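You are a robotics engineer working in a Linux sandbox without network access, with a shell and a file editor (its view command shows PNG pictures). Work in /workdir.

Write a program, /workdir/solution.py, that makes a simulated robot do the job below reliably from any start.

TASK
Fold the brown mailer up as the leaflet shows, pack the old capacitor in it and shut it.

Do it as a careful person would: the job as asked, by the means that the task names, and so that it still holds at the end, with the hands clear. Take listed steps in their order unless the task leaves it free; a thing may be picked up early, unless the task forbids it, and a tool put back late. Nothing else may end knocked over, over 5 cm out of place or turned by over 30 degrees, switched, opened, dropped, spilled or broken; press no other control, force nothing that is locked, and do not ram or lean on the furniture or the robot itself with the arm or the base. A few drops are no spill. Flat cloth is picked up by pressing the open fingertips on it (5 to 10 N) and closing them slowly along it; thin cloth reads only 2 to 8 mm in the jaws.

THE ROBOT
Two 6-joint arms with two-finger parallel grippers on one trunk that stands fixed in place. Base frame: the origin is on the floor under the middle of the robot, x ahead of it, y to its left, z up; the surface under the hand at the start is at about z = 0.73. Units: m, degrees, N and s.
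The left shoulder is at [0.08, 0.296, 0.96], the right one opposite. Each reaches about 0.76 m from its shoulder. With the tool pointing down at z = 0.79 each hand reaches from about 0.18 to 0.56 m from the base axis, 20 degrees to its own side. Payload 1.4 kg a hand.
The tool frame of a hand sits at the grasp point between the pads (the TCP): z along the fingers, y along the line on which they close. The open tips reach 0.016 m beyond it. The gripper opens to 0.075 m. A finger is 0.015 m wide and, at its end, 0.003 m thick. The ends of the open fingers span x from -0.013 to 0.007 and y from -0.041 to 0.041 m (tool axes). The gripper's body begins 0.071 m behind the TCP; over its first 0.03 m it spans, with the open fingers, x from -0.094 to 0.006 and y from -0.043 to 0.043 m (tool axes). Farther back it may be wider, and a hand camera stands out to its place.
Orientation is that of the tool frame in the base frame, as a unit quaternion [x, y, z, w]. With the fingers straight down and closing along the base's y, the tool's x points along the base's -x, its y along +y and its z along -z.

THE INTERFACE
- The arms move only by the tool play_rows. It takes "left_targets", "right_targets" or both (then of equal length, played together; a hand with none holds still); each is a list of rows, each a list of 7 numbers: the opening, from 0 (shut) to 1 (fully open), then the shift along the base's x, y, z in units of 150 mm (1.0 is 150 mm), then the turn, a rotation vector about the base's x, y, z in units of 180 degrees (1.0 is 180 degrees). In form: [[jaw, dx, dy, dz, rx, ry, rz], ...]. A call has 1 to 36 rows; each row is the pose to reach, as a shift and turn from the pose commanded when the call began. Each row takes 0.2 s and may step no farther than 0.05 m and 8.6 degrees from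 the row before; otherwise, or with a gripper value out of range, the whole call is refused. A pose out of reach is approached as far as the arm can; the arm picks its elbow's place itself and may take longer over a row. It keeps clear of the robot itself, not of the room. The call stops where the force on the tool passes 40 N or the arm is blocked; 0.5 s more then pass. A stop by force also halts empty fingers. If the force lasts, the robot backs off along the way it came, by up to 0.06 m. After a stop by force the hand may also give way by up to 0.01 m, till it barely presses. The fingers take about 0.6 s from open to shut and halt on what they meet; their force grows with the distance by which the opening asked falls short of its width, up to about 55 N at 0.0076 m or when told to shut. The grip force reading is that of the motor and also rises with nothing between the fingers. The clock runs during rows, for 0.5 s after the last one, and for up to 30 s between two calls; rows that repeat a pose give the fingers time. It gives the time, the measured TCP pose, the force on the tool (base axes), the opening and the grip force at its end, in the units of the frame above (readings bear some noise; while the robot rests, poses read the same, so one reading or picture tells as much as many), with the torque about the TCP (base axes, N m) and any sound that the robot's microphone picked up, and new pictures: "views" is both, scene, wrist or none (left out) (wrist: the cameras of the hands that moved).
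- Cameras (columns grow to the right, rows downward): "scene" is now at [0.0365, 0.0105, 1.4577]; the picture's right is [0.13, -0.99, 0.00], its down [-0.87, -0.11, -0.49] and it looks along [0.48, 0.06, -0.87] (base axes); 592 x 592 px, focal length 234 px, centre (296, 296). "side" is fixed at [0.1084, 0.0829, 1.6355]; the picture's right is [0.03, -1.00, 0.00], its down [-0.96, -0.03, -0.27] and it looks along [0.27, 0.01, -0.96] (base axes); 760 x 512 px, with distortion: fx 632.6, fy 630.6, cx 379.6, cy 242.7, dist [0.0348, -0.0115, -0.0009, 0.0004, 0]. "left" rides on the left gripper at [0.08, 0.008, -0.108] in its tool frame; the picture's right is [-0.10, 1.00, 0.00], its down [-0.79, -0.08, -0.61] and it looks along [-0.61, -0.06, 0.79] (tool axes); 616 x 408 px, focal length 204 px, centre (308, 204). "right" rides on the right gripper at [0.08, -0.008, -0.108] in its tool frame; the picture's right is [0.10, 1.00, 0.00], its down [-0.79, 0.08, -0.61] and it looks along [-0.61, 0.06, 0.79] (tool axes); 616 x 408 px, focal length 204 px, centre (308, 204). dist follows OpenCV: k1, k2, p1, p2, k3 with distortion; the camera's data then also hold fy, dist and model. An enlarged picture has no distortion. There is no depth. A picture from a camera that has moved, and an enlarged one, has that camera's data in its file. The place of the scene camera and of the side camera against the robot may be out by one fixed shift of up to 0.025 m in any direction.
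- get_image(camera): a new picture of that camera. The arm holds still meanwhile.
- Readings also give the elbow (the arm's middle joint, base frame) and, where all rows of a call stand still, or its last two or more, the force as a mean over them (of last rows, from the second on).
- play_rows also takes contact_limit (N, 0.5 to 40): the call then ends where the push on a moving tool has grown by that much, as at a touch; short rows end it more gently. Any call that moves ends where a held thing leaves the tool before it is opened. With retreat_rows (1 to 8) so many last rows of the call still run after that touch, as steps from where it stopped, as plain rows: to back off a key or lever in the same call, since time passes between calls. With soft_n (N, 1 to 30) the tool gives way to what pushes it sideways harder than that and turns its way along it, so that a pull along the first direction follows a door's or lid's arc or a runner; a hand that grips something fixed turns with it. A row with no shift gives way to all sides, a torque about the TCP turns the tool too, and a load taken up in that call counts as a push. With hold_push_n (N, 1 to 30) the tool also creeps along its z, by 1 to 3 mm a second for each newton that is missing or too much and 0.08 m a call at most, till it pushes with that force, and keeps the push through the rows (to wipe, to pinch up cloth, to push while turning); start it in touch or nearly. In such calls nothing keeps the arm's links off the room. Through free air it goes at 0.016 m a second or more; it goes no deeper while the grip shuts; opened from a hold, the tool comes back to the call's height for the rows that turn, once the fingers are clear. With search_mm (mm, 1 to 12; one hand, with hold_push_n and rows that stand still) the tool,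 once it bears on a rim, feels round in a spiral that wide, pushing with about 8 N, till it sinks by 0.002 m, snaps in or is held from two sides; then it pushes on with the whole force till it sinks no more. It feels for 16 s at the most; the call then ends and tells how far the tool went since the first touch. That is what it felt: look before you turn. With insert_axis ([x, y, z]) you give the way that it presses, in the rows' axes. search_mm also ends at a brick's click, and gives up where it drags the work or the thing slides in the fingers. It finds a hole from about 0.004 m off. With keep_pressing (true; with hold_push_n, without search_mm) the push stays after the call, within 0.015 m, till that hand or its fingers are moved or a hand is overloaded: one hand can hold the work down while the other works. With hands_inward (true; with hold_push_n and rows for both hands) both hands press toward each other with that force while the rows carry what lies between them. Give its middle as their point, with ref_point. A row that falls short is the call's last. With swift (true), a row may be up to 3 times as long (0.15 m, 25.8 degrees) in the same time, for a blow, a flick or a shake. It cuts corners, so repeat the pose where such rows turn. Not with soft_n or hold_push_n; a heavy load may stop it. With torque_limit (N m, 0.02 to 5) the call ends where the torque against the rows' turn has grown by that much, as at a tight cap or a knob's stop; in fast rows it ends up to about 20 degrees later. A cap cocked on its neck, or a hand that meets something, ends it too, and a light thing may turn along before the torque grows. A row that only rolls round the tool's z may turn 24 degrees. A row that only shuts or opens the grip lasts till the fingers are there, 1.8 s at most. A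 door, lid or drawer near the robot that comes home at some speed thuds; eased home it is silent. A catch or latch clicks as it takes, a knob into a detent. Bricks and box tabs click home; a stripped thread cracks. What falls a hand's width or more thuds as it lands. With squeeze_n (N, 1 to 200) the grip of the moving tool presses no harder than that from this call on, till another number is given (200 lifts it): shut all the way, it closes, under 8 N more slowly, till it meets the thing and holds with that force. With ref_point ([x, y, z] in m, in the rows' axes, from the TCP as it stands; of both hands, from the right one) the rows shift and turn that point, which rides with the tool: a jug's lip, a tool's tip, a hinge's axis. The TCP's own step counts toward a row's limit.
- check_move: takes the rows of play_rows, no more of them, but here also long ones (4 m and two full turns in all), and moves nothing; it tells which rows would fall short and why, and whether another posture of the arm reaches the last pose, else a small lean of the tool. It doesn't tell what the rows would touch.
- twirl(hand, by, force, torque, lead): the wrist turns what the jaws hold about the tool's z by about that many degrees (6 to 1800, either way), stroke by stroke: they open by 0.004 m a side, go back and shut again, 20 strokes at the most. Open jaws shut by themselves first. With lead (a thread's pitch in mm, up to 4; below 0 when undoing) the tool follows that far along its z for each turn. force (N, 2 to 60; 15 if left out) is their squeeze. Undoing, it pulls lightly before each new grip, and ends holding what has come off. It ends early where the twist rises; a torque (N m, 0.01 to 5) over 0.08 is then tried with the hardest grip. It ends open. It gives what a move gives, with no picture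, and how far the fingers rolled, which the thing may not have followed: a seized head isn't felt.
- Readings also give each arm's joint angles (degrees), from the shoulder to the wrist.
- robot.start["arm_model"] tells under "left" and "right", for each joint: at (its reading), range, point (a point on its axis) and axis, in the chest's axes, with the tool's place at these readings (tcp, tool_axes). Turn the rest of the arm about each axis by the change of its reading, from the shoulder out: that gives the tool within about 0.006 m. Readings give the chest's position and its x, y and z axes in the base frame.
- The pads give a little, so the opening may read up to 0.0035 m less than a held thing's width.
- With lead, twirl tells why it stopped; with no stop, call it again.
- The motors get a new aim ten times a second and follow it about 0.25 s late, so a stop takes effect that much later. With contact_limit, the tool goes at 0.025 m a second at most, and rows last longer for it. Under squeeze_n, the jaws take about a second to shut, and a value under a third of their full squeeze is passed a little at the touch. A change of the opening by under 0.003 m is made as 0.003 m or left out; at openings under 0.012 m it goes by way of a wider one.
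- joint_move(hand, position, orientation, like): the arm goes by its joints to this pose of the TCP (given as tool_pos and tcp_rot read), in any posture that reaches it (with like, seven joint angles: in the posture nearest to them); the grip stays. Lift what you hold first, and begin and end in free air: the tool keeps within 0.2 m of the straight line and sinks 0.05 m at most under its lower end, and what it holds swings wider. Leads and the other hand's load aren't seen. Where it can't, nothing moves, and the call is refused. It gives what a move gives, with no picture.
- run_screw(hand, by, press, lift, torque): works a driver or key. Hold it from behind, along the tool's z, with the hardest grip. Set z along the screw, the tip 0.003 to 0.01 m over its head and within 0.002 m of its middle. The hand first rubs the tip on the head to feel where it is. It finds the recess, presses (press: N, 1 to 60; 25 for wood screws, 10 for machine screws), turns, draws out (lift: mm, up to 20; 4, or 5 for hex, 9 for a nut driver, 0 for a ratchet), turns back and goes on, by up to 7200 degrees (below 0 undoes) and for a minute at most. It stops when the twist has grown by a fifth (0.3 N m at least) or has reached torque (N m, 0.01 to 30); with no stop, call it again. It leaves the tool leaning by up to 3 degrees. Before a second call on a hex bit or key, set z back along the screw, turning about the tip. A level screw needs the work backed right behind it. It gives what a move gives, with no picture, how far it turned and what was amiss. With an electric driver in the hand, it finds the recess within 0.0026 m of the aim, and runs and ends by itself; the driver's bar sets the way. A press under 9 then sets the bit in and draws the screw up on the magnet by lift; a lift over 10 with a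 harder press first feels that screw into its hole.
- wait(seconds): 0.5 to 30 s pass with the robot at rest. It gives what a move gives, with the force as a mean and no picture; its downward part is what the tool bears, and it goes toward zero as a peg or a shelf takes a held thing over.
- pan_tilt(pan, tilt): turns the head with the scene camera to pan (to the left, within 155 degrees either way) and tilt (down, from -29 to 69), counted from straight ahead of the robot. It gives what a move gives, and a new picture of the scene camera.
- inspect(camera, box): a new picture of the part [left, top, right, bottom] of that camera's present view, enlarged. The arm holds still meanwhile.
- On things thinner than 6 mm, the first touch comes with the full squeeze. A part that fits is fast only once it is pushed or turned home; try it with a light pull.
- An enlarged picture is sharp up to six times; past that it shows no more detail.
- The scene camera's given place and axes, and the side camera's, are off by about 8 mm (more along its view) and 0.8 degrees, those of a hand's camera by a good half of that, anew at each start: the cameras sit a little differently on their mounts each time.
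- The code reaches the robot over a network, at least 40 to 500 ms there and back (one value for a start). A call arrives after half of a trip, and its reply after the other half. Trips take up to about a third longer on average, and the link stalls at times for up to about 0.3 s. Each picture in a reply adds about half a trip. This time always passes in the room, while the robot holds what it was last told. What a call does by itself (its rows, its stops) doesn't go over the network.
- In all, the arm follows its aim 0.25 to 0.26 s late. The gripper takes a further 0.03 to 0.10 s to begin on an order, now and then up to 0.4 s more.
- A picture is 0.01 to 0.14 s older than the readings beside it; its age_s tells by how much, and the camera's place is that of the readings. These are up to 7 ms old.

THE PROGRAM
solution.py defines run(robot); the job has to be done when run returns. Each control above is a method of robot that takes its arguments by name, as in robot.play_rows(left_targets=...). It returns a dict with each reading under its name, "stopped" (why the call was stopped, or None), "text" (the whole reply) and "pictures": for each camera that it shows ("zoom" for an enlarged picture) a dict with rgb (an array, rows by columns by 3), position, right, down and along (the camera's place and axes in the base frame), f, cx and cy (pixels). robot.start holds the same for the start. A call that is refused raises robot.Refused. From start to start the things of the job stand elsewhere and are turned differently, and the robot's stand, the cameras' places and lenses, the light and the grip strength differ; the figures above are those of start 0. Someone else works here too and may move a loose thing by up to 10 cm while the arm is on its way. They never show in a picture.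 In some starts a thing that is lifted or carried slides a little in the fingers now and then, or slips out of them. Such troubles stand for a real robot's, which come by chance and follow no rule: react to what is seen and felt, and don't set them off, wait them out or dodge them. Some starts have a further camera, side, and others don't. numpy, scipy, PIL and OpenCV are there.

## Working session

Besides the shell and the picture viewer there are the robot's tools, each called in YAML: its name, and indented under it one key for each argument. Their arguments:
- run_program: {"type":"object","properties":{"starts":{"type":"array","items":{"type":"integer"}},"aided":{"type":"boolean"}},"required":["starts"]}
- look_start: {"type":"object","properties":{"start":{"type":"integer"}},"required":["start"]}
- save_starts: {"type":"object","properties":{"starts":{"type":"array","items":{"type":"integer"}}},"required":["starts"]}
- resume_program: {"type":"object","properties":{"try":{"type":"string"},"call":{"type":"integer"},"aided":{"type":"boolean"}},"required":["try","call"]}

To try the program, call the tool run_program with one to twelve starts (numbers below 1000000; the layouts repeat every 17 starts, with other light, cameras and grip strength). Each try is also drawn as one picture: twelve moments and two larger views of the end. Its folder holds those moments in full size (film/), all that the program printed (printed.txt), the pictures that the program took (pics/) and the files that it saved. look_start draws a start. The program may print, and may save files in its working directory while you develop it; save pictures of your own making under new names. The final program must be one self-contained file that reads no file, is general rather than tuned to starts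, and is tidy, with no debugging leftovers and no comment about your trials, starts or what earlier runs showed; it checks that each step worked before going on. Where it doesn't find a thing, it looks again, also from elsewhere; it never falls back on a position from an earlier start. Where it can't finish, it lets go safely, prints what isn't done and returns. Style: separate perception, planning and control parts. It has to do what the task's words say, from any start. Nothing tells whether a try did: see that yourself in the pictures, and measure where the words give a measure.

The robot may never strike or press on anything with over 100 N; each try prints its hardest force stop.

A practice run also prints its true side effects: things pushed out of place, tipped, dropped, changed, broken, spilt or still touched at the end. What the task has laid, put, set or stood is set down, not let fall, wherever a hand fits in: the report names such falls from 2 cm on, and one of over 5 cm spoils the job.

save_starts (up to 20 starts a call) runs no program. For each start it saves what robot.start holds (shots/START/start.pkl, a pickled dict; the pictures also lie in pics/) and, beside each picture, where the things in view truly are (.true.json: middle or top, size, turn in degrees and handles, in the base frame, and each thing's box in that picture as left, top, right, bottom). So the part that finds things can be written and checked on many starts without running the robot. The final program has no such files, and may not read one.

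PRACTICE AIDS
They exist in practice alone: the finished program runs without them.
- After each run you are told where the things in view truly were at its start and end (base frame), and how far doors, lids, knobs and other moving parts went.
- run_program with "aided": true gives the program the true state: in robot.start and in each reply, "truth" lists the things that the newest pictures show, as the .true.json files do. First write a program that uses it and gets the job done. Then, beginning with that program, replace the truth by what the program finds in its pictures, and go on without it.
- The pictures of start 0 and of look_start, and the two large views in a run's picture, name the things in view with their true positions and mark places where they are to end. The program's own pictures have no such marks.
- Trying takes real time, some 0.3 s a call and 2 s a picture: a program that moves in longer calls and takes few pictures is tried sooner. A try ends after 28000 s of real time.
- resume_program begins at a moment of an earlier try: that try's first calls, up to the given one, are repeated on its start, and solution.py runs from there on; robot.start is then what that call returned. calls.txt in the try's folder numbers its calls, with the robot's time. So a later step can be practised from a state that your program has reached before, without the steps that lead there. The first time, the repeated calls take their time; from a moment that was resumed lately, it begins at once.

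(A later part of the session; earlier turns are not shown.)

```bash
cd /workdir && cat dev/ops.py
```

```text
class Push:
    """one hand (hold) presses the box on the table, the other goes through the stages; a stage is a list of (key, box angles)"""
    SQUEEZE = {'pinch': 30, 'squeeze': 50, 'clamp': 25, 'bend': 30}
    def __init__(s, hand, hold, angles): s.hand = hand; s.other = HANDS[hand == 'left']; s.hold = hold; s.angles = angles; s.stages = {}
    def run(s, B):
        for stage in sorted(s.stages, key=lambda name: name != 'in'): s.play(B, stage)
    def keys(s, stage=None): return [key for name in ([stage] if stage else s.stages) for key, _ in s.stages[name]]
    def play(s, B, stage):
        squeeze = {'squeeze_n': s.SQUEEZE[stage]} if stage in s.SQUEEZE else {}
        for keys in [[key] for key in s.keys(stage)] if stage in ('press', 'crease') else [s.keys(stage)]:
            heard = B.go(s.hand, *keys, step=12, **squeeze); show(B, '   ' + stage, s.hand)
            if 'click' in heard and stage == 'press' and s.hold: return True
        if stage == 'pinch': shut_jaws(B, s.hand)
        if stage in ('in', 'push', 'shift'): B.settle(s.hand)
    def add(s, stage, key, state): s.stages.setdefault(stage, []).append((key, {**s.angles, **state}))
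    def touch(s, stage, state, panel, spot, R, force=0., gap=0., back=0., up=0., face=1):
        key = touch({**s.angles, **state}, panel, spot, R, force, gap, face); key.p = key.p - back * R[:, 2] + up * UP
        key.p[2] = max(key.p[2], 4 - (FINGERS @ R.T)[:, 2].min()); s.add(stage, key, state); return key
def steps(a, b, size): return np.linspace(a, b, int(abs(b - a) / size) + 2)[1:]
def holder(pose, z, force, s=1):
    x, y, *tilt = pose; return press_key((s * x, y, z), blend([(0, *tilt)], 0, s), force)
HAND = {1: 'right', -1: 'left'}
TILTS = {
 'back': dict(x=-8, knots=[(0, 332, 41, 37), (46, 293, 33, 42), (90, 300, 25, 35), (155, 305, 25, 30)], hold=(-135, -20, 311, -16, -48)),
 'back ear': dict(knots=[(0, 230, 32, -24), (90, 269, 29, -43), (150, 255, 24, -50)], hold=(-34, -7, 175, -32, -6)),
 'front ear': dict(knots=[(0, 346, 26, -16), (90, 232, 27, -31), (150, 193, 28, 7)], hold=(-48, 17, 276, -10, -36)),
 'wing': dict(knots=[(0, 0, 50, 0), (90, 0, 50, 0), (150, 0, 50, 0)], hold=(0, 0, 195, -30, -30)),
 'fold tuck': dict(x=35, goal=106, knots=[(0, 76, 20, 0)], hold=(-85, -20, 0, -62, -20)),
 'shut': dict(x=0, flip=-1, knots=[(0, 0, 28, 0)])}
def raise_back(A, T, goal=164):
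    """a fingertip under the tuck swings the lid up, slides down it onto the back wall and bends that over"""
    P = Push('right', holder(T['hold'], 3, 15), A); a = A['back']; rest = sprung(goal)
    def at(stage, t, lid, panel, y, force=0., slide=0., **kw):
        state = {'back': t, 'lid': lid, 'tuck': A['tuck'] + 3.3 * force * (panel == 'tuck')}; k = P.touch(stage, state, panel, (T['x'], y), blend(T['knots'], t), force, **kw)
        k.F = k.F - slide * force * placements({**A, **state})[panel][0][:, 1]; return k
    out = lifted(at('lift', a, A['lid'], 'tuck', 242), 24, Y)
    P.add('in', lifted(out, 60, UP), {}); P.add('in', lifted(out, 8, UP), {}); P.add('in', out, {})
    for t in steps(min(a, 76), 88, 12): at('lift', t, min(14, A['lid'] + t - a), 'tuck', 242, 2.3 * min(1, .5 + (t - a) / 30))
    for t, lid, force in ((74, 10, 1.5), (60, 6, .8), (46, 2, 0)): at('lift', t, lid, 'tuck', 242, force)
    for panel, y, gap in (('tuck', 242, 16), ('tuck', 214, 16), ('lid', 200, 12), ('lid', 195, 0)): at('shift', 46, 2, panel, y, gap=gap)
    for t, lid, y, force, slide in ((60, 6, 195, 1, 0), (74, 10, 195, 2, 0), (88, 9, 165, 3.4, .55), (100, 8, 135, 4, .55), (112, 5, 114, 5.3, .55)): at('push', t, lid, 'lid', y, force, slide)
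    for t, y, force, slide in ((124, 99, 7, .55), (140, 97, 9, .2)): at('push', t, 3, 'back', y, force, slide)
    for t, force in ((152, 12), (160, 16), (goal, 20), (goal, 22)): at('crease', t, min(3, 152 - t), 'back', 97, force)
    for t in steps(goal, rest + 8, 20): at('out', t, 3, 'back', 97, 7 * (t - rest) / (goal - rest))
    at('out', rest, 4, 'back', 96, gap=18); at('out', rest, 4, 'back', 96, gap=25, back=70)
    return P
def fold_ear(A, name, T, goal=152):
    """a fingertip swings an ear round its upright crease"""
    kind, s = name; a = A[name]; rest = sprung(goal) + 3; P = Push(HAND[s], holder(T['hold'], 3, 14, s), A)
    def at(stage, t, load=0., **kw): P.touch(stage, {name: t}, name, (s * 129, 72 if kind == 'back ear' else -72), blend(T['knots'], t, s), 2 * load, **kw)
    at('in', a, gap=12, back=65); at('in', a, gap=12); at('in', a)
    for t in steps(a, goal, 15): at('push', t, min(1, .4 + (t - a) / 40))
    for t in steps(goal, rest, 20): at('out', t, .8 * (t - rest) / (goal - rest))
    at('out', rest, gap=12); at('out', rest, gap=12, back=65)
    return P
def fold_wing(A, s, T):
    """one finger passes behind the lid, the other swings the wing round; then the jaws crease it against the lid"""
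    P = Push(HAND[s], holder(T['hold'], 35, 19, s), A); K = np.array(T['knots'], float); a = A['wing', s]
    def at(stage, wing, x, depth, w, force=(0, 0), finger=1, back=0.):
        state = {('wing', s): wing, 'lid': A['lid'] + 3 * force[1]}; Q, t = placements({**A, **state})['lid']
        yaw, lean, twist = [np.interp(wing, K[:, 0], K[:, i]) for i in (1, 2, 3)]; yaw /= 2; R = Rx(twist) @ Rz(s * yaw) @ aim(90 + 90 * s, s * lean, 0)
        key = Key(t + Q @ vec(s * x, 152, depth) - back * R[:, 2], R, w, Q @ vec(-s * force[0], 0, force[1]), (6, -finger * np.sign(R[1, 1]), 16), ZERO); P.add(stage, key, state)
    def arc(stage, t, force=0., gap=0., **kw):
        r = 30 - 4 * t / 90; at(stage, t, 81.7 + r * cosd(t) + (1.5 + gap) * sind(t), r * sind(t) - (1.5 + gap) * cosd(t) - 3, 40, (force * sind(t), force * cosd(t)), **kw)
    arc('in', a, gap=12, back=50); arc('in', a, gap=12); arc('in', a, gap=2)
    for t in steps(a, 90, 15): arc('push', t, (5.5 if a < 10 else 6.7) * min(1, .4 + (t - a) / 40))
    for wing, x, w in ((110, 72, 38), (128, 60, 35), (140, 48, 32), (142, 42, 30)): at('push', wing, x, -4, w, (5, 0), -1)
    for w in (22, 14, 14, 14): at('clamp', 160, 42, -2, w, (0, 0), -1)
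    for wing, w in ((155, 22), (145, 29), (135, 35), (122, 41), (105, 46), (90, 50), (88, 58), (88, 70)): at('out', wing, 42, -3 - (w > 55) * 6, w, (0, 0), -1)
    at('out', 88, 80, -10, 70, (0, 0), -1); at('out', 88, 100, -10, 70, (0, 0), -1, 30)
    return P
def nudge(A, wall, s=1):
    """a fingertip sets a wall upright: the front wall itself, the back wall by a wing of the lid"""
    P = Push(HAND[s], side_hold(s), A); a = min(A[wall], 85)
    panel, spot, force, R = (('wing', s), (s * 108, 166), 1.5, aim(90 + s * 177, s * 44, -4)) if wall == 'back' else ('front', (s * 62, -94), 3, aim(90 + s * 250, s * 32, -18))
    def at(stage, t, force=0., **kw): P.touch(stage, {wall: t}, panel, spot, R, force, **kw)
    at('in', a - 8, gap=10, back=65); at('in', a - 8, gap=10); at('push', a); at('push', (a + 96) / 2, force * .7); at('push', 96, force); at('push', 96, force)
    at('out', 90); at('out', 88, gap=15); at('out', 88, gap=15, back=65)
    return P
def side_hold(s): return holder((-30, -9, 266, -21, -28), 3, 16, s)
def far_hold(A, s):
    if A['outer', -s] < 75: return holder((-116, -12, 270, -20, -27), 3, 16, s)
    return ridge_hold(s, -85, -20, 0, -62, -25)
def ridge_hold(s, x, y, roll, lean, tilt):
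    R = across(s, lean, roll, tilt); return Key(vec(x * s, y, 59) + 12 * R[:, 2], R, 0., -18 * UP, TIP, ZERO)
def side_names(s): return [(n, s) for n in ('outer', 'top', 'inner')]
def across(s, lean, roll=0., tilt=-28): return Ry(s * lean) @ aim(270 + s * roll, 0, tilt)
def raise_side(A, s):
    """the jaws take the curled inner wall and stand the outer wall up by it"""
    P = Push(HAND[s], side_hold(s), A); outer, top, inner = side_names(s); a = A[outer]; curl = A[top] + A[inner]; first = max(55, a + curl + 15)
    def at(stage, o, slope, force=0., w=0.):
        state = {outer: o, inner: slope - o - A[top]}; Q, t = placements({**A, **state})[inner]
        key = Key(t + Q @ vec(s * 176, -8, 0), across(s, 90 - slope, 0, -32), w, force * vec(-s * sind(o), 0, cosd(o)), TIP, ZERO); P.add(stage, key, state); return key
    Q, t = placements(A)[inner]; edge = t + Q @ vec(s * 204, -8, 0); R = across(s, 90 - first, 0, -32)
    low = vec(edge[0] + s * 10, -8, max(6, edge[2] - 22)); ready = Key(low + OPEN / 2 * vec(-s * sind(first), 0, cosd(first)), R, OPEN, ZERO, TIP, ZERO)
    for up in (70, 10, 0): P.add('in', lifted(ready, up, UP), {})
    for _ in range(3): at('pinch', a, first)
    for o in steps(a, 93, 15): at('push', o, first + (100 - first) * (o - a) / (93 - a), 2.6)
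    at('out', 70, (150 + curl) / 2, 1); at('out', 50, 50 + curl); P.add('out', lifted(at('out', 50, 50 + curl, w=30), 55), {outer: 48})
    return P
class RollSide(Push):
    """the inner finger rolls the side over the ears and holds it there, while the outer finger swings onto the ridge and presses the tabs home"""
    W = 50.; R = 30; CREASE = vec(91, 0, 58); Y = -11; TILT = -30
    def __init__(s, A, side):
        super().__init__(HAND[side], side_hold(side), A); s.s = side; outer, top, inner = s.names = side_names(side); s.far = far_hold(A, side)
        s.at = (6, -side * np.sign(across(side, 0)[0, 1]), 16)
        if A[top] + A[inner] < 85: s.push_inner_wall(A)
        else: s.push_outer_wall(A)
        for slope in (205, 222, 240): s.add('wipe', s.wipe(slope, 6), {outer: 90, top: 15, inner: slope - 105})
        for x, z, lean, w in ((76, 34, 3, 22), (81, 33, 0, 15), (81, 33, 0, 15), (81, 33, 0, 15)): s.add('squeeze', s.pinch(x, z, lean, w, 3), {outer: 90, top: 50, inner: 125})
        s.finish(85, 34)
    def push_inner_wall(s, A):
        outer, top, inner = s.names; a = A[outer]; curl = A[inner]; firm = curl + .7 * min(curl * .67 + 11, 35)
        def at(stage, o, t, i, lean, force=0., **kw):
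            k = s.touch(stage, {outer: o, top: t, inner: i}, inner, (s.s * (151 + s.R), s.Y + 5), across(s.s, lean), force, **kw)
            k.w = s.W; k.at = (0,) + s.at[1:]
        for gap, back in ((10, 50), (10, 0), (2, 0)): at('in', a, A[top], curl, 26, gap=gap, back=back)
        for o in steps(a, 90, 15): u = (o - a) / (90 - a); at('push', o, A[top] + 7 * u, curl + (firm - curl) * u, 26, u * 3.3)
        for i in steps(firm, max(90, firm + 5), 12): at('roll', 90, A[top] + 10, i, 22, 4.2)
    def push_outer_wall(s, A):
        """a side that has sprung back rolled up is stood up by the outer finger"""
        outer = s.names[0]; a = min(A[outer], 80)
        def at(stage, o, lean, w, force=0., gap=0., back=0.):
            Q, t = placements({**A, outer: o})[outer]; R = across(s.s, lean)
            s.add(stage, Key(t + Q @ vec(s.s * 135, s.Y + 5, -1.5 - gap) - back * R[:, 2], R, w, force * Q[:, 2], (0, -s.at[1], 16), ZERO), {outer: o})
        for gap, back in ((12, 55), (12, 0), (2, 0)): at('in', a, 33, 62, gap=gap, back=back)
        for o in steps(a, 91, 12): at('push', o, 33, 62, 7 * (o - a) / (91 - a))
        for lean, w in ((20, 45), (10, 37), (2, 35)): at('roll', 91, lean, w, 7)
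    def pinch(s, x, z, lean=0., w=12., force=0.): return Key(vec(s.s * x, s.Y, z), across(s.s, lean, 0, s.TILT), w, -force * UP, s.at, ZERO, w)
    def against(s, x, z, w, lean, roll=0., rise=0.): return Key(vec(s.s * x, s.Y, z), across(s.s, lean, roll, s.TILT), w, vec(7 * s.s, 0, rise), s.at, ZERO)
    def wipe(s, slope, force):
        along = vec(cosd(slope), 0, sind(slope)); normal = cross(along, Y); u = np.clip((slope - 190) / 50, 0, 1); m = vec(s.s, 1, 1)
        p = s.CREASE + s.R * along - 1.5 * normal + s.Y * Y
        return Key(p * m, across(s.s, 20 - 15 * u, 0, -28 + u * (s.TILT + 28)), s.W, (force * normal + 1.5 * (1 - u) * along) * m, s.at, ZERO)
    def grip(s, B, z):
        """squeeze the doubled wall; gives the inner fingertip's place"""
        B.go(s.hand, *[s.pinch(83, z)] * 3, squeeze_n=50); shut_jaws(B, s.hand, 13); show(B, '   grip', s.hand); p = B.tip(s.hand, s.at); return abs(p[0]), p[2]
    def reseat(s, B, z):
        """slide the inner fingertip to half the wall's height, if it is far from there; gives its height"""
        for force in (3, 5):
            if 22.5 < z < 36: break
            B.go(s.hand, *[s.against(85, z, w, -4) for w in (12, 22, 22)], *[s.against(85, 27, 22, -4, rise=np.copysign(force, 27 - z))] * 2); show(B, '   reseat', s.hand); z = s.grip(B, 28)[1]
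        return z
    def check(s, B): need(abs(B.tip(s.hand, s.at)[0]) < 108, 'the finger slipped off the side wall')
    def run(s, B):
        for stage in ('in', 'push', 'roll', 'wipe', 'squeeze'): s.play(B, stage)
        shut_jaws(B, s.hand, 13); z = B.tip(s.hand, s.at)[2]
        z = s.reseat(B, z)
        B.go(s.hand, s.pinch(83, z, force=1)); let_go(B, s.other); hold_on(B, s.other, s.far)
        for _ in range(3):
            x, z = s.grip(B, np.clip(z, 29, 33)); z = s.reseat(B, z); s.finish(np.clip(x, 81, 89), z); s.play(B, 'open'); s.play(B, 'turn'); s.check(B)
            if s.play(B, 'press'): return s.play(B, 'out')
            B.go(s.hand, *s.keys('turn')[::-1], s.against(85, z, 30, -4), step=12); show(B, '   back', s.hand); s.check(B)
        loose = [s.wipe(slope, force) for slope, force in ((240, 4), (222, 2), (205, 0))]; B.go(s.hand, *loose, lifted(loose[-1], 90, vec(.5 * s.s, -.2, .85)), step=10)
        raise Failed('the tabs did not click')
    def finish(s, x, z):
        """the last stages, for the inner fingertip resting on the wall at x, z"""
        for stage in ('open', 'turn', 'press', 'out'): s.stages.pop(stage, None)
        shut = dict(zip(s.names, (90, 90, 90))); tip = (6, -s.at[1], 16); w = np.clip((64 - z) / sind(-s.TILT), 44, 70)
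        for opening, lean in ((12, 0), (20, -3), (35, -8), (50, -12)): s.add('open', s.against(x, z, opening, lean), {})
        turn = np.degrees(np.arccos((6.5 + .1 * (63 - z)) / w))
        for u in (0, .33, .67, 1): last = s.against(x, z, w, -12 + 6 * u, turn * u); s.add('turn', last, shut)
        spot = last.point(tip); lever = last.p - spot
        for z, side, force in ((59, 7, 2), (57, 5, 10), (55, 3, 20), (54, 2.5, 23), (54, 2, 26), (54, 3, 29), (54, 1.5, 30), (54, 4, 31), (54, 1, 31), (54, 3, 31), (54, .5, 31)):
            F = side * s.s * X; s.add('press', Key(vec(*spot[:2], z), last.R, w, F - force * UP, tip, cross(lever, F)), shut)
        for x, z in ((0, 54), (-8, 64), (-8, 125)): s.add('out', Key(vec(spot[0] + s.s * x, spot[1] - .5 * (z - 54), z), last.R, w, ZERO, tip, ZERO), shut)
def fold_tuck(A, T):
    """the jaws take the tuck from its free edge and bend it forward, tilting the lid back"""
    P = Push('right', ridge_hold(1, *T['hold']), A); _, slope, skew, _ = T['knots'][0]; a = A['tuck']; goal = T['goal']; rest = sprung(goal); lean = slope - goal
    def at(stage, lid, tuck, w=0., load=0., back=0.):
        state = {'lid': lid, 'tuck': tuck}; Q, t = placements({**A, **state})['tuck']; R = Q @ Rx(-90) @ aim(0, skew, 0); Q0 = placements({**A, **state})['lid'][0]
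        P.add(stage, Key(t + Q @ vec(T['x'], 223, 0) - back * R[:, 2], R, w, -6.3 * load * Q0[:, 2], TIP, 340 * load * X), state)
    at('in', A['lid'], a, 60, back=60); at('in', A['lid'], a, 60)
    for _ in range(3): at('pinch', A['lid'], a)
    for u in np.linspace(0, 1, 8)[1:]: at('push', A['lid'] + (lean - A['lid']) * u, a + (goal - a) * u, load=min(1, 3 * u))
    at('push', lean, goal, load=1)
    for u in (.7, .35, 0): at('out', lean * (.4 + .6 * u), rest + (goal - rest) * u, load=u)
    for back in (0, 0, 55): at('out', lean * .4, rest, 45, back=back)
    return P
def shut_lid(A, T):
    """the open jaws straddle the lid's front corner: one finger brings the lid down and steers the tuck in, the other presses the lid home"""
    P = Push('right', None, A); _, _, beta, _ = T['knots'][0]; start, rest = A['lid'], A['tuck']; r, a = 28, 55
    R = grip(90, 0, beta, T['flip']); edge = 6 if R[2, 0] < 0 else -7; side = np.sign(R[1, 1])
    def spots(lid, tuck):
        place = placements({**A, 'lid': lid, 'tuck': tuck}); (Q1, t1), (Q2, t2) = place['lid'], place['tuck']
        return t1 + Q1 @ vec(T['x'], 105 + a, -1.5), t2 + Q2 @ vec(T['x'], 209.8 + r, -1.5), Q1, Q2
    def span(lid, tuck): d = np.subtract(*spots(lid, tuck)[:2]); return -np.degrees(np.arctan2(d[2], d[1])), norm(d)
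    def on_tuck(stage, lid, tuck, shut=0., press=0., pose=None, gap=0.):
        p1, p2, Q1, Q2 = spots(lid, tuck); lean, w = pose or span(lid, tuck); push = min(340, 7.3 * (tuck - rest)) / r
        along = np.clip((shut - press * a - push * (r + 105 * cosd(tuck))) / (105 * sind(tuck)), -.4 * push, .4 * push); F1 = press * (Q1 @ vec(0, .3, 1))
        P.add(stage, Key(p2 - gap * Q2[:, 2], grip(90, lean, beta, T['flip']), w, F1 + Q2 @ vec(0, along, push), (edge, -side, 16), cross(p1 - p2, F1), push / 6 * (press > 0)), {'lid': lid, 'tuck': tuck})
    def on_lid(stage, lid, lean, w, press=0., gap=0.):
        p1, _, Q1, _ = spots(lid, 90); P.add(stage, Key(p1 - gap * Q1[:, 2], grip(90, lean, beta, T['flip']), w, press * Q1[:, 2], (edge, side, 16), ZERO), {'lid': lid, 'tuck': 177 - lid})
    lean, w = span(54, rest + 21); ahead = lambda lid: (lean - 10 - (52 - lid) / 2, w)
    for gap in (35, 12, 0): on_tuck('in', start, rest, pose=ahead(start), gap=gap)
    for lid in steps(start, 52, 12): u = min(1, (lid - start) / 20); on_tuck('push', lid, rest + 21 * u, 340 * u, pose=ahead(lid))
    for tuck, press in zip(np.linspace(rest + 21, 114, 5), (3, 6, 9, 11, 11)): on_tuck('bend', 54, tuck, 340, press)
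    for lid in (58, 62, 66, 70): on_tuck('enter', lid, 114, 340, 11)
    lean, w = span(70, 114)
    for more, back, press in ((6, 0, 9), (14, 4, 8), (28, 8, 8)): on_lid('free', 71, lean + back, min(OPEN, w + more), press)
    for lid, press in ((76, 12), (82, 14), (87, 16), (90, 20), (91, 24)): on_lid('press', lid, lean + 8, OPEN, press)
    for press, gap in ((10, 0), (0, 0), (0, 15), (0, 70)): on_lid('out', 90, lean + 8, OPEN, press, gap)
    return P
def fitted(B, make, T, enough=5, tip=30):
    """the push with its hand tilts adapted to where the box stands"""
    P = make(T); meant = []; n = len(T['knots']); things = clutter(B) if not B.packed else ()
    clouds = [c[c[:, 2] > 4] for stage in P.stages.values() for c in (box_cloud(a) for _, a in stage)]; swept = np.vstack([c[i % 3::3] for i, c in enumerate(clouds[::2])])
    def margin(x):
        P = make({**T, 'knots': np.array(T['knots']) + np.c_[np.zeros(n), x[:n]], 'hold': np.array(T['hold']) + np.r_[0, 0, x[n]]}); keys = P.keys()
        _, m, C = loaded(B.A[P.hand].reach, keys, B.f); _, mh, H = loaded(B.A[P.other].reach, [P.hold, lifted(P.hold, 60)], B.f); table, body = room_gap(B.room, np.vstack([C, H]))
        box = [hand_gap((c - k.tcp()) @ k.R, k.w, tip).min(initial=99) for k, c in zip(keys, clouds)] + [hand_gap((swept - P.hold.tcp()) @ P.hold.R, 0, 16).min()]
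        box = 1.5 * np.array(box); meant.append(np.maximum(0, enough + 2 - box))
        S = np.r_[m, mh, table - 8, (body - 30) / 2, box + meant[0], (arms_gap(C, H[:1]) - 35) / 2]
        return -(np.maximum(0, enough + 2 - S) ** 2).sum() - .002 * ((x / (2, 1, 1)) ** 2).sum(), S.min(), P
    x = np.zeros((n + 1, 3)); best = first = margin(x)
    for size in (8, 8, 4, 4):
        for i in np.ndindex(*x.shape):
            for sign in (1, -1):
                if best[1] >= enough: break
                y = x.copy(); y[i] += sign * size * (2 if i[1] == 0 else 1); trial = margin(y)
                if trial[0] > best[0]: x, best = y, trial; break
    debug(f'  fitted {first[1]:.0f}->{best[1]:.0f}', x.astype(int).tolist() if x.any() else '')
    return best[2]
def hover(key): return lifted(key, 40, UP) if key.p[2] > 40 else lifted(key, 90)
def hold_on(B, h, key):
    light = Key(key.p - 2 * UP, key.R, key.w, ZERO, key.at); way = UP if key.p[2] > 40 else None
    travel(B, h, hover(key)); B.go(h, lifted(key, 8, way), lifted(key, 3, way), light, key, step=15); show(B, '   hold', h)
def let_go(B, h):
    key = B.A[h].key; reach(B, h, lifted(key, 0), lifted(key, 90) if key.p[2] < TABLE + 40 else lifted(key, 40, UP))
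def shut_jaws(B, h, most=8):
    for _ in range(5):
        if B.A[h].opening < most: return
        B.call('wait', seconds=.5)
def perform(B, P):
    debug_check(B, P); last = P.stages['out'][-1][1]; B.busy = P.hand
    B.loose = {name for stage in P.stages.values() for _, angles in stage for name in angles if abs(angles[name] - P.angles[name]) > 1}
    if P.hold: travel(B, P.other, hover(P.hold)); confirm(B); hold_on(B, P.other, P.hold); travel(B, P.hand, P.keys('in')[0])
    else: make_way(B, P.hand, [B.f.key(key) for key in P.keys()]); travel(B, P.hand, P.keys('in')[0]); confirm(B)
    P.run(B); B.angles = dict(last); home(B, P.hand)
    if P.hold: let_go(B, P.other)
```

```bash
cd /workdir && cat dev/job.py dev/sense.py dev/push.py
```

```text
def uncurled(B): return [flap for flap in INNER.values() if flap.angle(B.angles) < 12]
def curlable(B):
    """the flat side flaps that may be curled where the mailer lies"""
    least = -3 if is_near(B.f, B.stations[0], 40, 15) else 1 if is_near(B.f, B.stations[1], 28, 9) else 6
    return [flap for flap in uncurled(B) if best_stroke(B, flap, B.f, things=clutter(B))[0] >= least]
def route_of_mailer(B):
    """the stations that the mailer has yet to go to"""
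    curling, walls, rest = B.stations
    if B.angles['back'] > 80 or any(B.angles[ear] > 40 for ear in EARS): return [rest]
    later = set(uncurled(B)) - set(curlable(B))
    return [walls, rest] if all(best_stroke(B, flap, walls)[0] >= 5 for flap in later) else [curling, walls, rest]
def clear_the_way(B):
    """the step that takes the capacitor out of the way of the mailer and the right hand, if it is in it"""
    goals = route_of_mailer(B); first = [] if is_near(B.f, goals[0], 30, 10) else plan_slide(B, B.f, goals[0], ())[3] or []
    frames = [B.f] + first + goals + [f for a, b in zip(goals, goals[1:]) for f in ways_between(a, b)[0][1]]; up = {**B.angles, 'front': 90, 'back': 90}; P = outline(B.angles)
    keys = [goals[-1].key(k) for k in raise_side(up, 1).keys('in')]
    if len(goals) > 1: keys += [goals[-2].key(k) for k in raise_back(B.angles, TILTS['back']).keys()[:8]]
    score, tilt, place = parking(B, np.vstack([f.out(P) for f in frames]), keys); debug('parking', round(score)); B.cleared = B.can if score < -8 or not tilt else place
    if tilt and score >= -8: return 'moving the capacitor aside', lambda: park(B, tilt, place)
def bring(B, goal):
    """the next step in sliding the mailer to a station"""
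    score, flap, frames, _ = plan_slide(B, B.f, goal, () if B.packed else clutter(B)); debug('bring', goal.t[:2], goal.yaw, round(score)); need(flap, 'the mailer cannot be slid to where the hands reach it')
    if flap.angle(B.angles) < STEEP: return 'curling a flap', lambda: curl(B, flap)
    return 'sliding the mailer', lambda: slide(B, flap, frames)
def push(B, make, T=None, **kw): return lambda: perform(B, fitted(B, make, T, **kw) if T else make())
def wall_step(B):
    """the next step in raising the front and back walls"""
    A = B.angles
    if A['back'] > 86: return None
    if not B.cleared or norm(B.cleared.t - B.can.t) > 20:
        if step := clear_the_way(B): return step
    for flap in curlable(B): return 'curling a flap', lambda: curl(B, flap)
    goal = route_of_mailer(B)[0]
    if not is_near(B.f, goal, 28, 9) and A['back'] < 40: return bring(B, goal)
    if A['front'] < 86 and A['back'] < 40: return 'raising the front wall', lambda: curl(B, FRONT, 140 if A['front'] < 66 else 155)
    if A['tuck'] < 15 and A['back'] < 20: return 'curling a flap', lambda: curl(B, TUCK)
    return 'raising the back wall', push(B, lambda T: raise_back(A, T), TILTS['back'])
EARS = [(kind, s) for s in (-1, 1) for kind in ('back ear', 'front ear')]
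def side_step(B):
    """the next step in folding in the ears and rolling the sides over them"""
    A = B.angles; todo = [s for s in (1, -1) if not locked(A, s)]
    raised = any(A['outer', s] > 30 for s in todo)
    if not B.packed and not is_near(B.f, B.stations[2], 30 if raised else 20, 9 if raised else 6): return bring(B, B.stations[2])
    if not todo: return None
    for ear in EARS:
        if A[ear] < 72 and A['outer', ear[1]] < 30: return 'folding the ears', push(B, lambda T: fold_ear(A, ear, T), TILTS[ear[0]])
    for wall in ('front', 'back'):
        if A[wall] < 86 and len(todo) == 2 and B.tries['setting the walls upright'] < 5: return 'setting the walls upright', push(B, lambda: nudge(A, wall))
    s = todo[0]
    if A['outer', s] < 30 and INNER[s].angle(A) < 85: return 'raising the sides', push(B, lambda: raise_side(A, s))
    return 'rolling the sides', push(B, lambda: RollSide(A, s))
def lid_step(B):
    """the next step in packing the capacitor and shutting the lid"""
    A = B.angles
    if not B.packed: return 'packing the capacitor', lambda: pack(B)
    if A['lid'] > 86: return None
    x, y, _ = B.f.into(B.can.t)
    for s in (-1, 1):
        if A['wing', s] < 80 and A['lid'] < 30: return 'folding the wings', push(B, lambda T: fold_wing(A, s, T), {**TILTS['wing'], 'hold': (s * x, y) + TILTS['wing']['hold'][2:]})
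    if A['tuck'] < 48 and A['lid'] < 30: return 'folding the tuck flap', push(B, lambda T: fold_tuck(A, T), TILTS['fold tuck'], tip=48)
    return 'shutting the lid', push(B, lambda: shut_lid(A, TILTS['shut']))
TRIES = {'curling a flap': 14, 'sliding the mailer': 10, 'raising the front wall': 8, 'folding the ears': 9, 'setting the walls upright': 6, 'rolling the sides': 6, 'folding the wings': 5}
def back_off(B):
    """let go of whatever the hands hold or press, and draw them back"""
    if B.held is not None:
        try: still_held(B); put_back(B)
        except Failed as why: debug('  putting back:', why); B.held = None
    for h in sorted(HANDS, key=lambda h: h != B.busy):
        a = B.A[h]; key = a.now(); w = min(OPEN, a.opening + 14 * (a.opening > 1.5))
        if key.p[2] > TABLE + 200: continue
        for way in (UP - key.R[:, 2], UP, a.inward(key.p)):
            try: reach(B, h, *[free_key(key.p + d * way / norm(way), key.R, w) for d in (0, 1, 70)], step=12); break
            except Failed as why: debug('  backing off:', why)
        a.adrift = True
def work(B, phase):
    while step := phase(B):
        what, act = step; B.tries[what] += 1; need(B.tries[what] <= TRIES.get(what, 4), what); debug_step(B, what)
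        try: act()
        except Failed as why: debug('FAILED', why); back_off(B)
        sense(B)
def get_ready(B):
    for attempts_left in (2, 1, 0):
        try: return calibrate(B)
        except Failed as why: debug('FAILED', why); need(attempts_left, why)
def run(robot):
    B = debug_bot(robot); B.tries = Counter(); B.cleared = None
    try:
        if not B.stations: get_ready(B)
        sense(B)
        for phase in (wall_step, side_step, lid_step)[B.phase:]: work(B, phase); B.phase += 1
    except Failed as why:
        print('Not done:', why)
    finally: debug_end(B)
def sight(B, camera, P, margin=25):
    """an enlarged picture of the points P, prepared for fitting the mailer"""
    view = look(B, camera, P, margin)
    if camera in HANDS: return view.prepare(blind_spots(view, B.A[camera].now()), 1.5)
    return view.prepare(blind_spots(view, balls=[arm_balls(a)[0] for a in B.A.values()]), .3)
def extent(B): return B.f.out(np.vstack([box_cloud(B.angles)[::9], box_cloud({**B.angles, **dict.fromkeys(B.loose, 20)})[::9]]))
def square(centre, half): return centre + half * np.array([(1, 1, 0), (1, -1, 0), (-1, 1, 0), (-1, -1, 0)])
def hands_aside(B):
    for h in HANDS: move(B, h, ASIDE[h])
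    B.call('wait', seconds=.5)
def seek_mailer(B):
    """the rough frame of a mailer that is not where it was expected"""
    hands_aside(B); views = [sight(B, 'scene', square(vec(480, 60, TABLE), 420), 0)]
    guesses = [Shape(Frame(t, B.f.yaw + turn), B.angles) for t in [B.f.t, *square(B.f.t, 90)] for turn in range(0, 360, 30)]
    guesses = [slide_onto(shape, views, (40,)) for shape in guesses]; guesses.sort(key=lambda shape: -shape.overlap(views))
    return max((slide_onto(shape, views) for shape in guesses[:8]), key=lambda shape: shape.overlap(views)).frame
def locate_mailer(B):
    """look at the mailer with all three cameras; gives the scene camera's view"""
    for attempt in range(3):
        if attempt: B.f = seek_mailer(B)
        if attempt == 2: B.loose = set(CREASES)
        home(B, B.busy); home(B); DBG.fresh.clear(); B.call('wait', seconds=.5); DBG.prior = dict(f=plain(B.f), angles=dict(B.angles), loose=set(B.loose))
        views = [sight(B, camera, extent(B)) for camera in (*HANDS, 'scene')]; shape = fit_mailer(views, B.f, B.angles, B.loose); log_fit(B, shape, views)
        if shape.agreement(views) > .45: B.f, B.angles, B.loose = shape.frame, shape.angles, set(); return views[-1]
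    raise Failed('the mailer is not to be recognised')
def can_near(view, place, reach):
    can = find_label(view, Frame(vec(*place[:2], TABLE)), reach, range(0, 180, 5))
    return can and find_label(view, can, 6, range(-4, 5))
def seek_can(B, *places):
    """the capacitor, looked for at the given places and then all over the table"""
    bright = find_can(look_at_table(B))
    for place in [*places, *([bright.t] if bright else []), *[vec(x, y, TABLE) for y in (-200, -420, 20, 240) for x in (310, 530)]]:
        if can := can_near(look(B, 'scene', square(place, 160), 0), place, 120): return can
    need(bright, 'the capacitor is not to be seen'); return bright
def locate_can(B):
    """the capacitor outside the mailer, or just packed; it counts as unmoved while an arm hides its place"""
    view = sight(B, 'scene', square(B.lay, 160), 0)
    if can := can_near(view, B.lay, 110): return can
    if B.can and (lookup(view.card, view.project(B.can.out(CAN))[None], 0) == 0).any(): debug('   (can hidden)'); return B.can
    hands_aside(B); debug('   (seeking can)'); return seek_can(B, B.lay)
def sense(B):
    """bring what is known of the mailer and the capacitor up to date"""
    before = B.f; view = locate_mailer(B)
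    if B.packed: B.can = B.angles['lid'] < 30 and can_near(view, B.f.t, 35) or Frame(B.f.out(before.into(B.can.t)), B.f.yaw)
    else: B.can = locate_can(B); B.lay = B.can.t; B.packed = all(locked(B.angles, s) for s in (1, -1)) and bool((abs(B.f.into(B.can.t)[:2]) < (45, 30)).all())
    log_sense(B)
def confirm(B):
    """make sure that the mailer has not been moved since it was last looked at"""
    views = [sight(B, 'scene', extent(B), 45)]; shape = Shape(B.f, B.angles); moved = slide_onto(shape, views, (16, 8, 4))
    debug(f'   confirm {shape.agreement(views):.2f} {moved.agreement(views):.2f} {norm(moved.frame.t - B.f.t):.0f} {wrap(moved.frame.yaw - B.f.yaw):.0f}')
    need(is_near(moved.frame, B.f, 9, 5) or shape.agreement(views) > max(.15, moved.agreement(views) - .2), 'the mailer has been moved')
def can_from_hand(B):
    """the capacitor as the right hand's camera sees it from just above; None if it has been moved"""
    B.call('wait', seconds=.5); seen = find_label(look(B, 'right', B.can.out(CAN * (1.8, 3, 1)), 10), B.can, 20, range(-14, 15, 2))
    debug(f'   label {DBG.score:.2f}', seen and (fmt(B.can.into(seen.t), 1), round(seen.yaw - B.can.yaw)))
    return seen if seen and is_near(seen, B.can, 14, 11) else None
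def aim(cam, lx, ly):
    """hand pointing down, its camera toward azimuth cam, its top leaning by (lx, ly) degrees"""
    return expm(np.radians([-ly, lx, 0])) @ Rz(cam + 180) @ DOWN
def finger_points():
    """edges of the two shut fingers, from the middle of the tip"""
    u = np.arange(0, 60, 1.5); thick = 3 + np.maximum(0.13 * u, 3.5 + 0.43 * (u - 27))
    return np.vstack([np.c_[x + 0 * u, side * thick, -u] for x in (6, -7 - 0.8 * u) for side in (1, -1)])
FINGERS = finger_points()
OUTLINES = {n: np.array(v[3], 'f4') for n, v in PANELS.items()}
def inside(name, P):
    A = OUTLINES[name]; D = np.roll(A, -1, 0) - A; px, py = P[:, :1], P[:, 1:2]
    crossing = (A[:, 1] > py) != (A[:, 1] + D[:, 1] > py)
    return (crossing & (px < A[:, 0] + (py - A[:, 1]) * D[:, 0] / np.where(D[:, 1] == 0, 1, D[:, 1]))).sum(1) % 2 == 1
def touch(angles, name, spot, R, force=0., gap=0., face=1):
    """key at which the shut fingers touch the outside (face -1: the inside) of a panel, their tip over a spot of the flat blank"""
    Q, t = placements(angles)[name]; P = FINGERS @ (Q.T @ R).T + vec(*spot, 0)
    depth = (face * P[inside(name, P), 2]).max(initial=0) + 1.5 + gap
    return Key(t + Q @ vec(*spot, -face * depth), R, 0., face * force * Q[:, 2], TIP, ZERO)
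def blend(knots, t, s=1):
    """aim() between knots (t, cam, lx, ly); s = -1 mirrors it"""
    K = np.array(knots, float); cam, lx, ly = [np.interp(t, K[:, 0], K[:, i]) for i in (1, 2, 3)]
    return aim(90 + s * (cam - 90), s * lx, ly)
def lifted(key, by, along=None):
    """the key without force, drawn back along the fingers or another way"""
    return Key(key.p + by * (-key.R[:, 2] if along is None else along), key.R, key.w, ZERO, key.at, ZERO)
def press_key(spot, R, force):
    """shut fingers pressing on a level spot"""
    return Key(vec(*spot) - UP * (FINGERS @ R.T)[:, 2].min(), R, 0., -force * UP, TIP, ZERO)
```

```bash
cd /workdir && cat dev/core.py
```

```text
import copy, re
from collections import Counter
from itertools import permutations, product
import numpy as np, cv2
from scipy.optimize import least_squares
from scipy.spatial import cKDTree
from scipy.spatial.transform import Rotation
HANDS = ('left', 'right')
X, Y, UP = np.eye(3)
DOWN = np.diag([-1., 1, -1])
OPEN = 75.
def vec(*a): return np.array(a, float)
def sind(a): return np.sin(np.radians(a))
def cosd(a): return np.cos(np.radians(a))
def norm(v): return float(np.linalg.norm(v))
def spin(a, t):
    x, y, z = a; c, s = np.cos(t), np.sin(t); C = 1 - c
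    return np.array([[c+x*x*C, x*y*C-z*s, x*z*C+y*s], [x*y*C+z*s, c+y*y*C, y*z*C-x*s], [x*z*C-y*s, y*z*C+x*s, c+z*z*C]])
def expm(v):
    t = norm(v); return np.eye(3) if t < 1e-12 else spin(np.asarray(v) / t, t)
def logm(R):
    v = vec(R[2, 1]-R[1, 2], R[0, 2]-R[2, 0], R[1, 0]-R[0, 1]) / 2; s = norm(v); c = (np.trace(R) - 1) / 2
    if s < 1e-4 and c < 0: return Rotation.from_matrix(R).as_rotvec()
    return v if s < 1e-9 else v / s * np.arctan2(s, c)
def Rx(d): return spin(X, np.radians(d))
def Ry(d): return spin(Y, np.radians(d))
def Rz(d): return spin(UP, np.radians(d))
def cross(a, b):
    return np.stack([a[..., 1]*b[..., 2]-a[..., 2]*b[..., 1], a[..., 2]*b[..., 0]-a[..., 0]*b[..., 2], a[..., 0]*b[..., 1]-a[..., 1]*b[..., 0]], -1)
def wrap(a): return (a + 180) % 360 - 180
def camera_of(pic): return np.array(pic['position']) * 1000, np.array([pic['right'], pic['down'], pic['along']]).T
class Failed(Exception): pass
def need(ok, what):
    if not ok: raise Failed(what)
class Chain:
    USED = [0, 1, 3, 4, 5, 6]
    def __init__(s, start, h):
        m = start['arm_model'][h]; U = s.USED
        o = vec(0, 0, round(start['chest position'][2], 3))
        s.at = np.radians(m['at'])[U]; s.lim = np.radians(m['range'])[U]
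        s.pt = (np.array(m['point'])[U] + o) * 1000; s.ax = np.array(m['axis'])[U]; s.ax /= np.linalg.norm(s.ax, axis=1)[:, None]
        s.tcp = (np.array(m['tcp']) + o) * 1000
        u, _, vt = np.linalg.svd(np.array(m['tool_axes']).T); s.R = u @ vt
    def moved(s, shift, tilt):
        K = copy.copy(s); Q = expm(tilt); foot = s.pt[0]
        K.pt = foot + shift + (s.pt - foot) @ Q.T; K.tcp = foot + shift + Q @ (s.tcp - foot); K.ax = s.ax @ Q.T; K.R = Q @ s.R; return K
    def links(s, q):
        R = np.eye(3); t = np.zeros(3); P = []; A = []
        for i in range(6):
            P.append(R @ s.pt[i] + t); A.append(R @ s.ax[i])
            Ri = spin(s.ax[i], q[i] - s.at[i]); t = t + R @ (s.pt[i] - Ri @ s.pt[i]); R = R @ Ri
        return R @ s.tcp + t, R @ s.R, np.array(P), np.array(A)
    def fk(s, q): return s.links(q)[:2]
    def fk_many(s, Q):
        R = np.eye(3); t = np.zeros((3, 1))
        for i in range(6):
            Ri = Rotation.from_rotvec((Q[:, i:i + 1] - s.at[i]) * s.ax[i]).as_matrix(); t = t + R @ (s.pt[i] - Ri @ s.pt[i])[..., None]; R = R @ Ri
        return R @ s.tcp + t[..., 0], R @ s.R
    def ik(s, p, R, q, it=40, clip=True):
        q = np.array(q, float)
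        for _ in range(it):
            p1, R1, P, A = s.links(q); e = np.r_[p - p1, 200 * logm(R @ R1.T)]
            if norm(e) < 0.02: break
            J = np.vstack([cross(A, p1 - P).T, 200 * A.T])
            d = np.linalg.solve(J.T @ J + 10 * np.eye(6), J.T @ e)
            q = q + d * min(1, 0.5 / np.abs(d).max())
            if clip: q = np.clip(q, s.lim[:, 0], s.lim[:, 1])
        return q, norm(e)
class Key:
    """p: where the tool point `at` (x, side, z) is to be; side -1/+1 is a finger's inner face, 0 the middle"""
    def __init__(s, p=None, R=None, w=None, F=None, at=None, M=None, bite=0.):
        s.p = None if p is None else np.asarray(p, float); s.R = R; s.w = w; s.F = None if F is None else np.asarray(F, float); s.at = at
        s.M = None if M is None else np.asarray(M, float); s.bite = bite
    def offset(s, at=None):
        x, side, z = at or s.at; return vec(x, side * s.w / 2, z)
    def tcp(s): return s.p - s.R @ s.offset()
    def point(s, at): return s.tcp() + s.R @ s.offset(at)
TIP = (0, 0, 16)
ZERO = np.zeros(3)
def fill(start, keys, step=25, turn=6):
    out = []; a = start
    for k in keys:
        at = k.at or a.at; p0 = a.point(at)
        b = Key(p0 if k.p is None else k.p, a.R if k.R is None else k.R, a.w if k.w is None else k.w, a.F if k.F is None else k.F, at, a.M if k.M is None else k.M, k.bite)
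        v = logm(b.R @ a.R.T)
        n = int(np.ceil(max(1, norm(b.p - p0) / step, np.degrees(norm(v)) / turn, norm(b.F - a.F) / 4, abs(b.w - a.w) / (step * 2)) - 1e-6))
        for t in np.arange(1, n + 1) / n:
            out.append(Key(p0 + (b.p - p0) * t, expm(v * t) @ a.R, a.w + (b.w - a.w) * t, a.F + (b.F - a.F) * t, at, a.M + (b.M - a.M) * t, b.bite))
        a = b
    return out
class Arm:
    KP = vec(80, 80, 80, 10, 10, 10); FLEX = np.radians([.08, .08, .08, .65, .65, .65]); BIAS = np.radians([0, -.12, 0, 0, 0, 0])
    PLAY = np.radians([.17, 0, 0, 0, 0, 0])
    def __init__(s, start, h):
        s.h = h; s.drawn = Chain(start, h); s.adrift = False; s.read(start); s.jaw = min(OPEN, s.opening)
        p, R = s.drawn.fk(s.q); pos, axes = camera_of(start['pictures'][h]); s.mount = (pos - p) @ R, R.T @ axes
        s.correct(np.zeros(17)); s.reach = Reach(s); s.resync()
    def correct(s, errors):
        """take on the errors of the joints' zeros (6), the foot's place (3) and tilt (2), the camera's place (3) and turn (3)"""
        s.off = np.radians(errors[:6]); s.K = s.drawn.moved(errors[6:9], np.radians([*errors[9:11], 0]))
        s.eye = s.mount[0] + errors[11:14]; s.eye_axes = expm(np.radians(errors[14:])) @ s.mount[1]
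    def read(s, r):
        h = s.h
        s.q = s.drawn.ik(np.array(r[h + '_tool_pos']) * 1000, Rotation.from_quat(r[h + '_tcp_rot']).as_matrix(), np.radians(r[h + '_joint angles'])[Chain.USED], it=3, clip=False)[0]
        s.opening = r[h + '_opening'] * 1000
    def joints_of(s, pic):
        """the joints' readings when a picture was taken, less their play"""
        pos, axes = camera_of(pic); R = axes @ s.mount[1].T
        return s.drawn.ik(pos - R @ s.mount[0], R, s.q, clip=False)[0] - s.PLAY * s.slip
    def camera(s, q):
        p, R = s.K.fk(q + s.off); return p + R @ s.eye, R @ s.eye_axes
    def resync(s):
        s.qc = s.q.copy(); s.goal = s.q + s.off; s.slip = np.zeros(6); p, R = s.K.fk(s.goal); s.key = Key(p, R, s.jaw, ZERO, (0, 0, 0), ZERO)
    def inward(s, p):
        d = (s.K.pt[0] - p) * vec(1, 1, 0); return .7 * (d / norm(d) + UP)
    def lead(s, r):
        """how far the joints' aim lies ahead of them, told by the motors' force reading"""
        p, R, P, A = s.K.links(s.q)
        return -(cross(A, p - P) @ r[s.h + '_wrist_force'] / 1000 + A @ r[s.h + '_ft_torque']) / s.KP
    def torque(s): return s.KP * (s.qc - s.q - s.BIAS)
    def joints(s): return s.q + s.off - s.FLEX * s.torque() - s.PLAY * np.tanh(s.torque() / .2)
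    def now(s):
        p, R = s.K.fk(s.joints()); return Key(p, R, s.opening, ZERO, (0, 0, 0), ZERO)
    def band(s, p):
        return np.radians([.3, .6 + 3e-3 * (np.hypot(*(p - s.K.pt[0])[:2]) - 330), .55, .45, .5, .5])
    def force(s, at=TIP):
        p, R, P, A = s.K.links(s.joints()); wt = 1 / (s.band(p) * s.KP)
        return np.linalg.lstsq(cross(A, s.now().point(at) - P) / 1000 * wt[:, None], s.torque() * wt, rcond=None)[0]
    def commands(s, rows):
        out = []; q = s.goal; slip = s.slip
        for k in rows:
            q1, e = s.K.ik(k.tcp(), k.R, q, clip=False)
            dq = q1 - q; slip = slip + (np.sign(dq) - slip) * np.minimum(1, abs(dq) / np.radians(0.15)); q = q1
            p, R, P, A = s.K.links(q); tau = (cross(A, k.p - P) @ k.F + (0 if k.M is None else A @ k.M)) / 1000
            give = tau * (1 / s.KP + s.FLEX); tau = tau / max(1, norm(give @ cross(A, k.p - P)) / 188, np.degrees(abs(give).max()) / 24)
            lead = s.band(p) * slip + tau / s.KP; qc = q - s.off + s.BIAS + lead + tau * s.FLEX + s.PLAY * np.tanh(lead * s.KP / .2)
            if e > 1 or (qc < s.K.lim[:, 0]).any() or (qc > s.K.lim[:, 1]).any(): raise Failed(f'the {s.h} hand cannot reach {k.p.round()}')
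            out.append((qc, q, slip, k))
        return out
class Frame:
    def __init__(s, t=ZERO, yaw=0.): s.t = np.asarray(t, float); s.yaw = yaw; s.R = Rz(yaw)
    def out(s, p): return s.t + np.asarray(p, float) @ s.R.T
    def into(s, p): return (np.asarray(p, float) - s.t) @ s.R
    def inverse(s): return Frame(s.into(ZERO), -s.yaw)
    def key(s, k):
        f = lambda v: None if v is None else s.R @ v
        return Key(None if k.p is None else s.out(k.p), f(k.R), k.w, f(k.F), k.at, f(k.M), k.bite)
class Bot:
    """the robot's two arms; keys are given in the mailer's frame f"""
    def __init__(s, robot):
        s.r = robot; s.last = {}; s.A = {h: Arm(robot.start, h) for h in HANDS}; s.f = Frame(); s.pics = {}; s.note(robot.start)
        s.angles = dict.fromkeys(CREASES, 0.); s.loose = set(); s.can = s.lay = None; s.packed = False; s.room = Room(); s.lookouts = {}; s.head = s.stations = None; s.busy = 'right'; s.held = None; s.mishaps = []
    def note(s, r):
        s.last = {**s.last, **r}; s.pics.update(r.get('pictures') or {})
        if 'left_joint angles' in r:
            for a in s.A.values(): a.read(r)
        return r
    def call(s, tool, **args):
        try: return s.note(getattr(s.r, tool)(**args))
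        except s.r.Refused as why: raise Failed(f'{tool} was refused: {why}')
    def jm(s, h, p, R):
        """move by the joints, which also tells the arm's aim anew"""
        a = s.A[h]; q, _ = a.K.ik(np.asarray(p, float), R, a.goal); pc, Rc = a.drawn.fk(q - a.off)
        r = s.call('joint_move', hand=h, position=(pc / 1000).tolist(), orientation=Rotation.from_matrix(Rc).as_quat().tolist(), like=np.insert(np.degrees(q - a.off), 2, 0).tolist())
        a.adrift = False; a.qc = q - a.off; a.slip = np.tanh((a.qc - a.q) * a.KP / .2); a.goal = q; a.key = Key(p, R, a.jaw, ZERO, (0, 0, 0), ZERO)
        if r['stopped']: s.regain(); raise Failed(r['stopped'])
    def regain(s):
        """a stop halts both arms: learn where their aims have been left"""
        r = s.call('wait', seconds=.5)
        for a in s.A.values(): a.resync(); a.qc = a.q + a.lead(r); a.adrift = True
    def send(s, C, **kw):
        n = max(map(len, C.values())); todo = [{h: v[min(i, len(v) - 1)] for h, v in C.items()} for i in range(n)]; heard = ''
        for _ in range(n + 20):
            if not todo: break
            prev = {h: s.A[h].qc for h in C}; batch = []
            while todo and len(batch) < 36:
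                row = todo[0]; big = 0
                for h in C:
                    (p0, R0), (p1, R1) = s.A[h].drawn.fk(prev[h]), s.A[h].drawn.fk(row[h][0])
                    big = max(big, norm(p1 - p0) / 48, np.degrees(norm(logm(R1 @ R0.T))) / 8.3)
                if big > 1: row = {h: (prev[h] + (row[h][0] - prev[h]) / np.ceil(big * 1.1),) + row[h][1:] for h in C}
                else: todo.pop(0)
                batch.append(row); prev = {h: row[h][0] for h in C}
            args = {}
            for h in C:
                a = s.A[h]; p0, R0 = a.drawn.fk(a.qc); args[h + '_targets'] = rows = []
                for row in batch:
                    p, R = a.drawn.fk(row[h][0]); k = row[h][3]
                    rows.append([float(np.clip((k.w - k.bite) / OPEN, 0, 1))] + np.r_[(p - p0) / 150, logm(R @ R0.T) / np.pi].tolist())
            r = s.call('play_rows', **args, **kw); heard += r['text']; done = len(batch)
            if r['stopped'] and (m := re.search(r'row (\d+)', r['stopped'])): done = int(m.group(1))
            for h in C:
                a = s.A[h]; a.qc, a.goal, a.slip, a.key = batch[done - 1][h]; a.jaw = a.key.w
            if r['stopped'] and 'left the tool' in r['stopped']:
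                C = {h: (a.qc, a.goal, a.slip, a.key) for h, a in s.A.items()}; todo = [{**C, **row} for row in batch[done - 1:] + todo]; s.regain(); debug('   (left the tool)')
            elif r['stopped'] or 'out of reach' in r['text']:
                s.regain(); raise Failed(r['stopped'] or re.search('.*out of reach.*', r['text'])[0])
        return heard
    def settle(s, h, tol=1.2, tries=2, gain=.9):
        """make up for what the arm falls short of its last key"""
        a = s.A[h]
        for _ in range(tries):
            if norm(a.now().point(a.key.at) - a.key.p) < tol: break
            step = gain * (a.goal - a.joints()); s.send({h: [(a.qc + step, a.goal, a.slip, a.key)] * 2})
    def plan(s, h, keys, step=25, turn=6): return s.A[h].commands(fill(s.A[h].key, [s.f.key(k) for k in keys], step, turn))
    def go(s, h, *keys, step=25, turn=6, **kw): return s.send({h: s.plan(h, keys, step, turn)}, **kw)
    def tip(s, h, at=TIP): return s.f.into(s.A[h].now().point(at))
    def axes(s, h): return s.f.R.T @ s.A[h].now().R
def grip(head, lean=0., beta=0., flip=1):
    """jaws close along `head`; lean>0: the hand's top goes toward `head`; beta tilts it along the hinge"""
    return Rz(head) @ Ry(lean) @ Rx(beta) @ DOWN @ Rz(90 * flip)
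```

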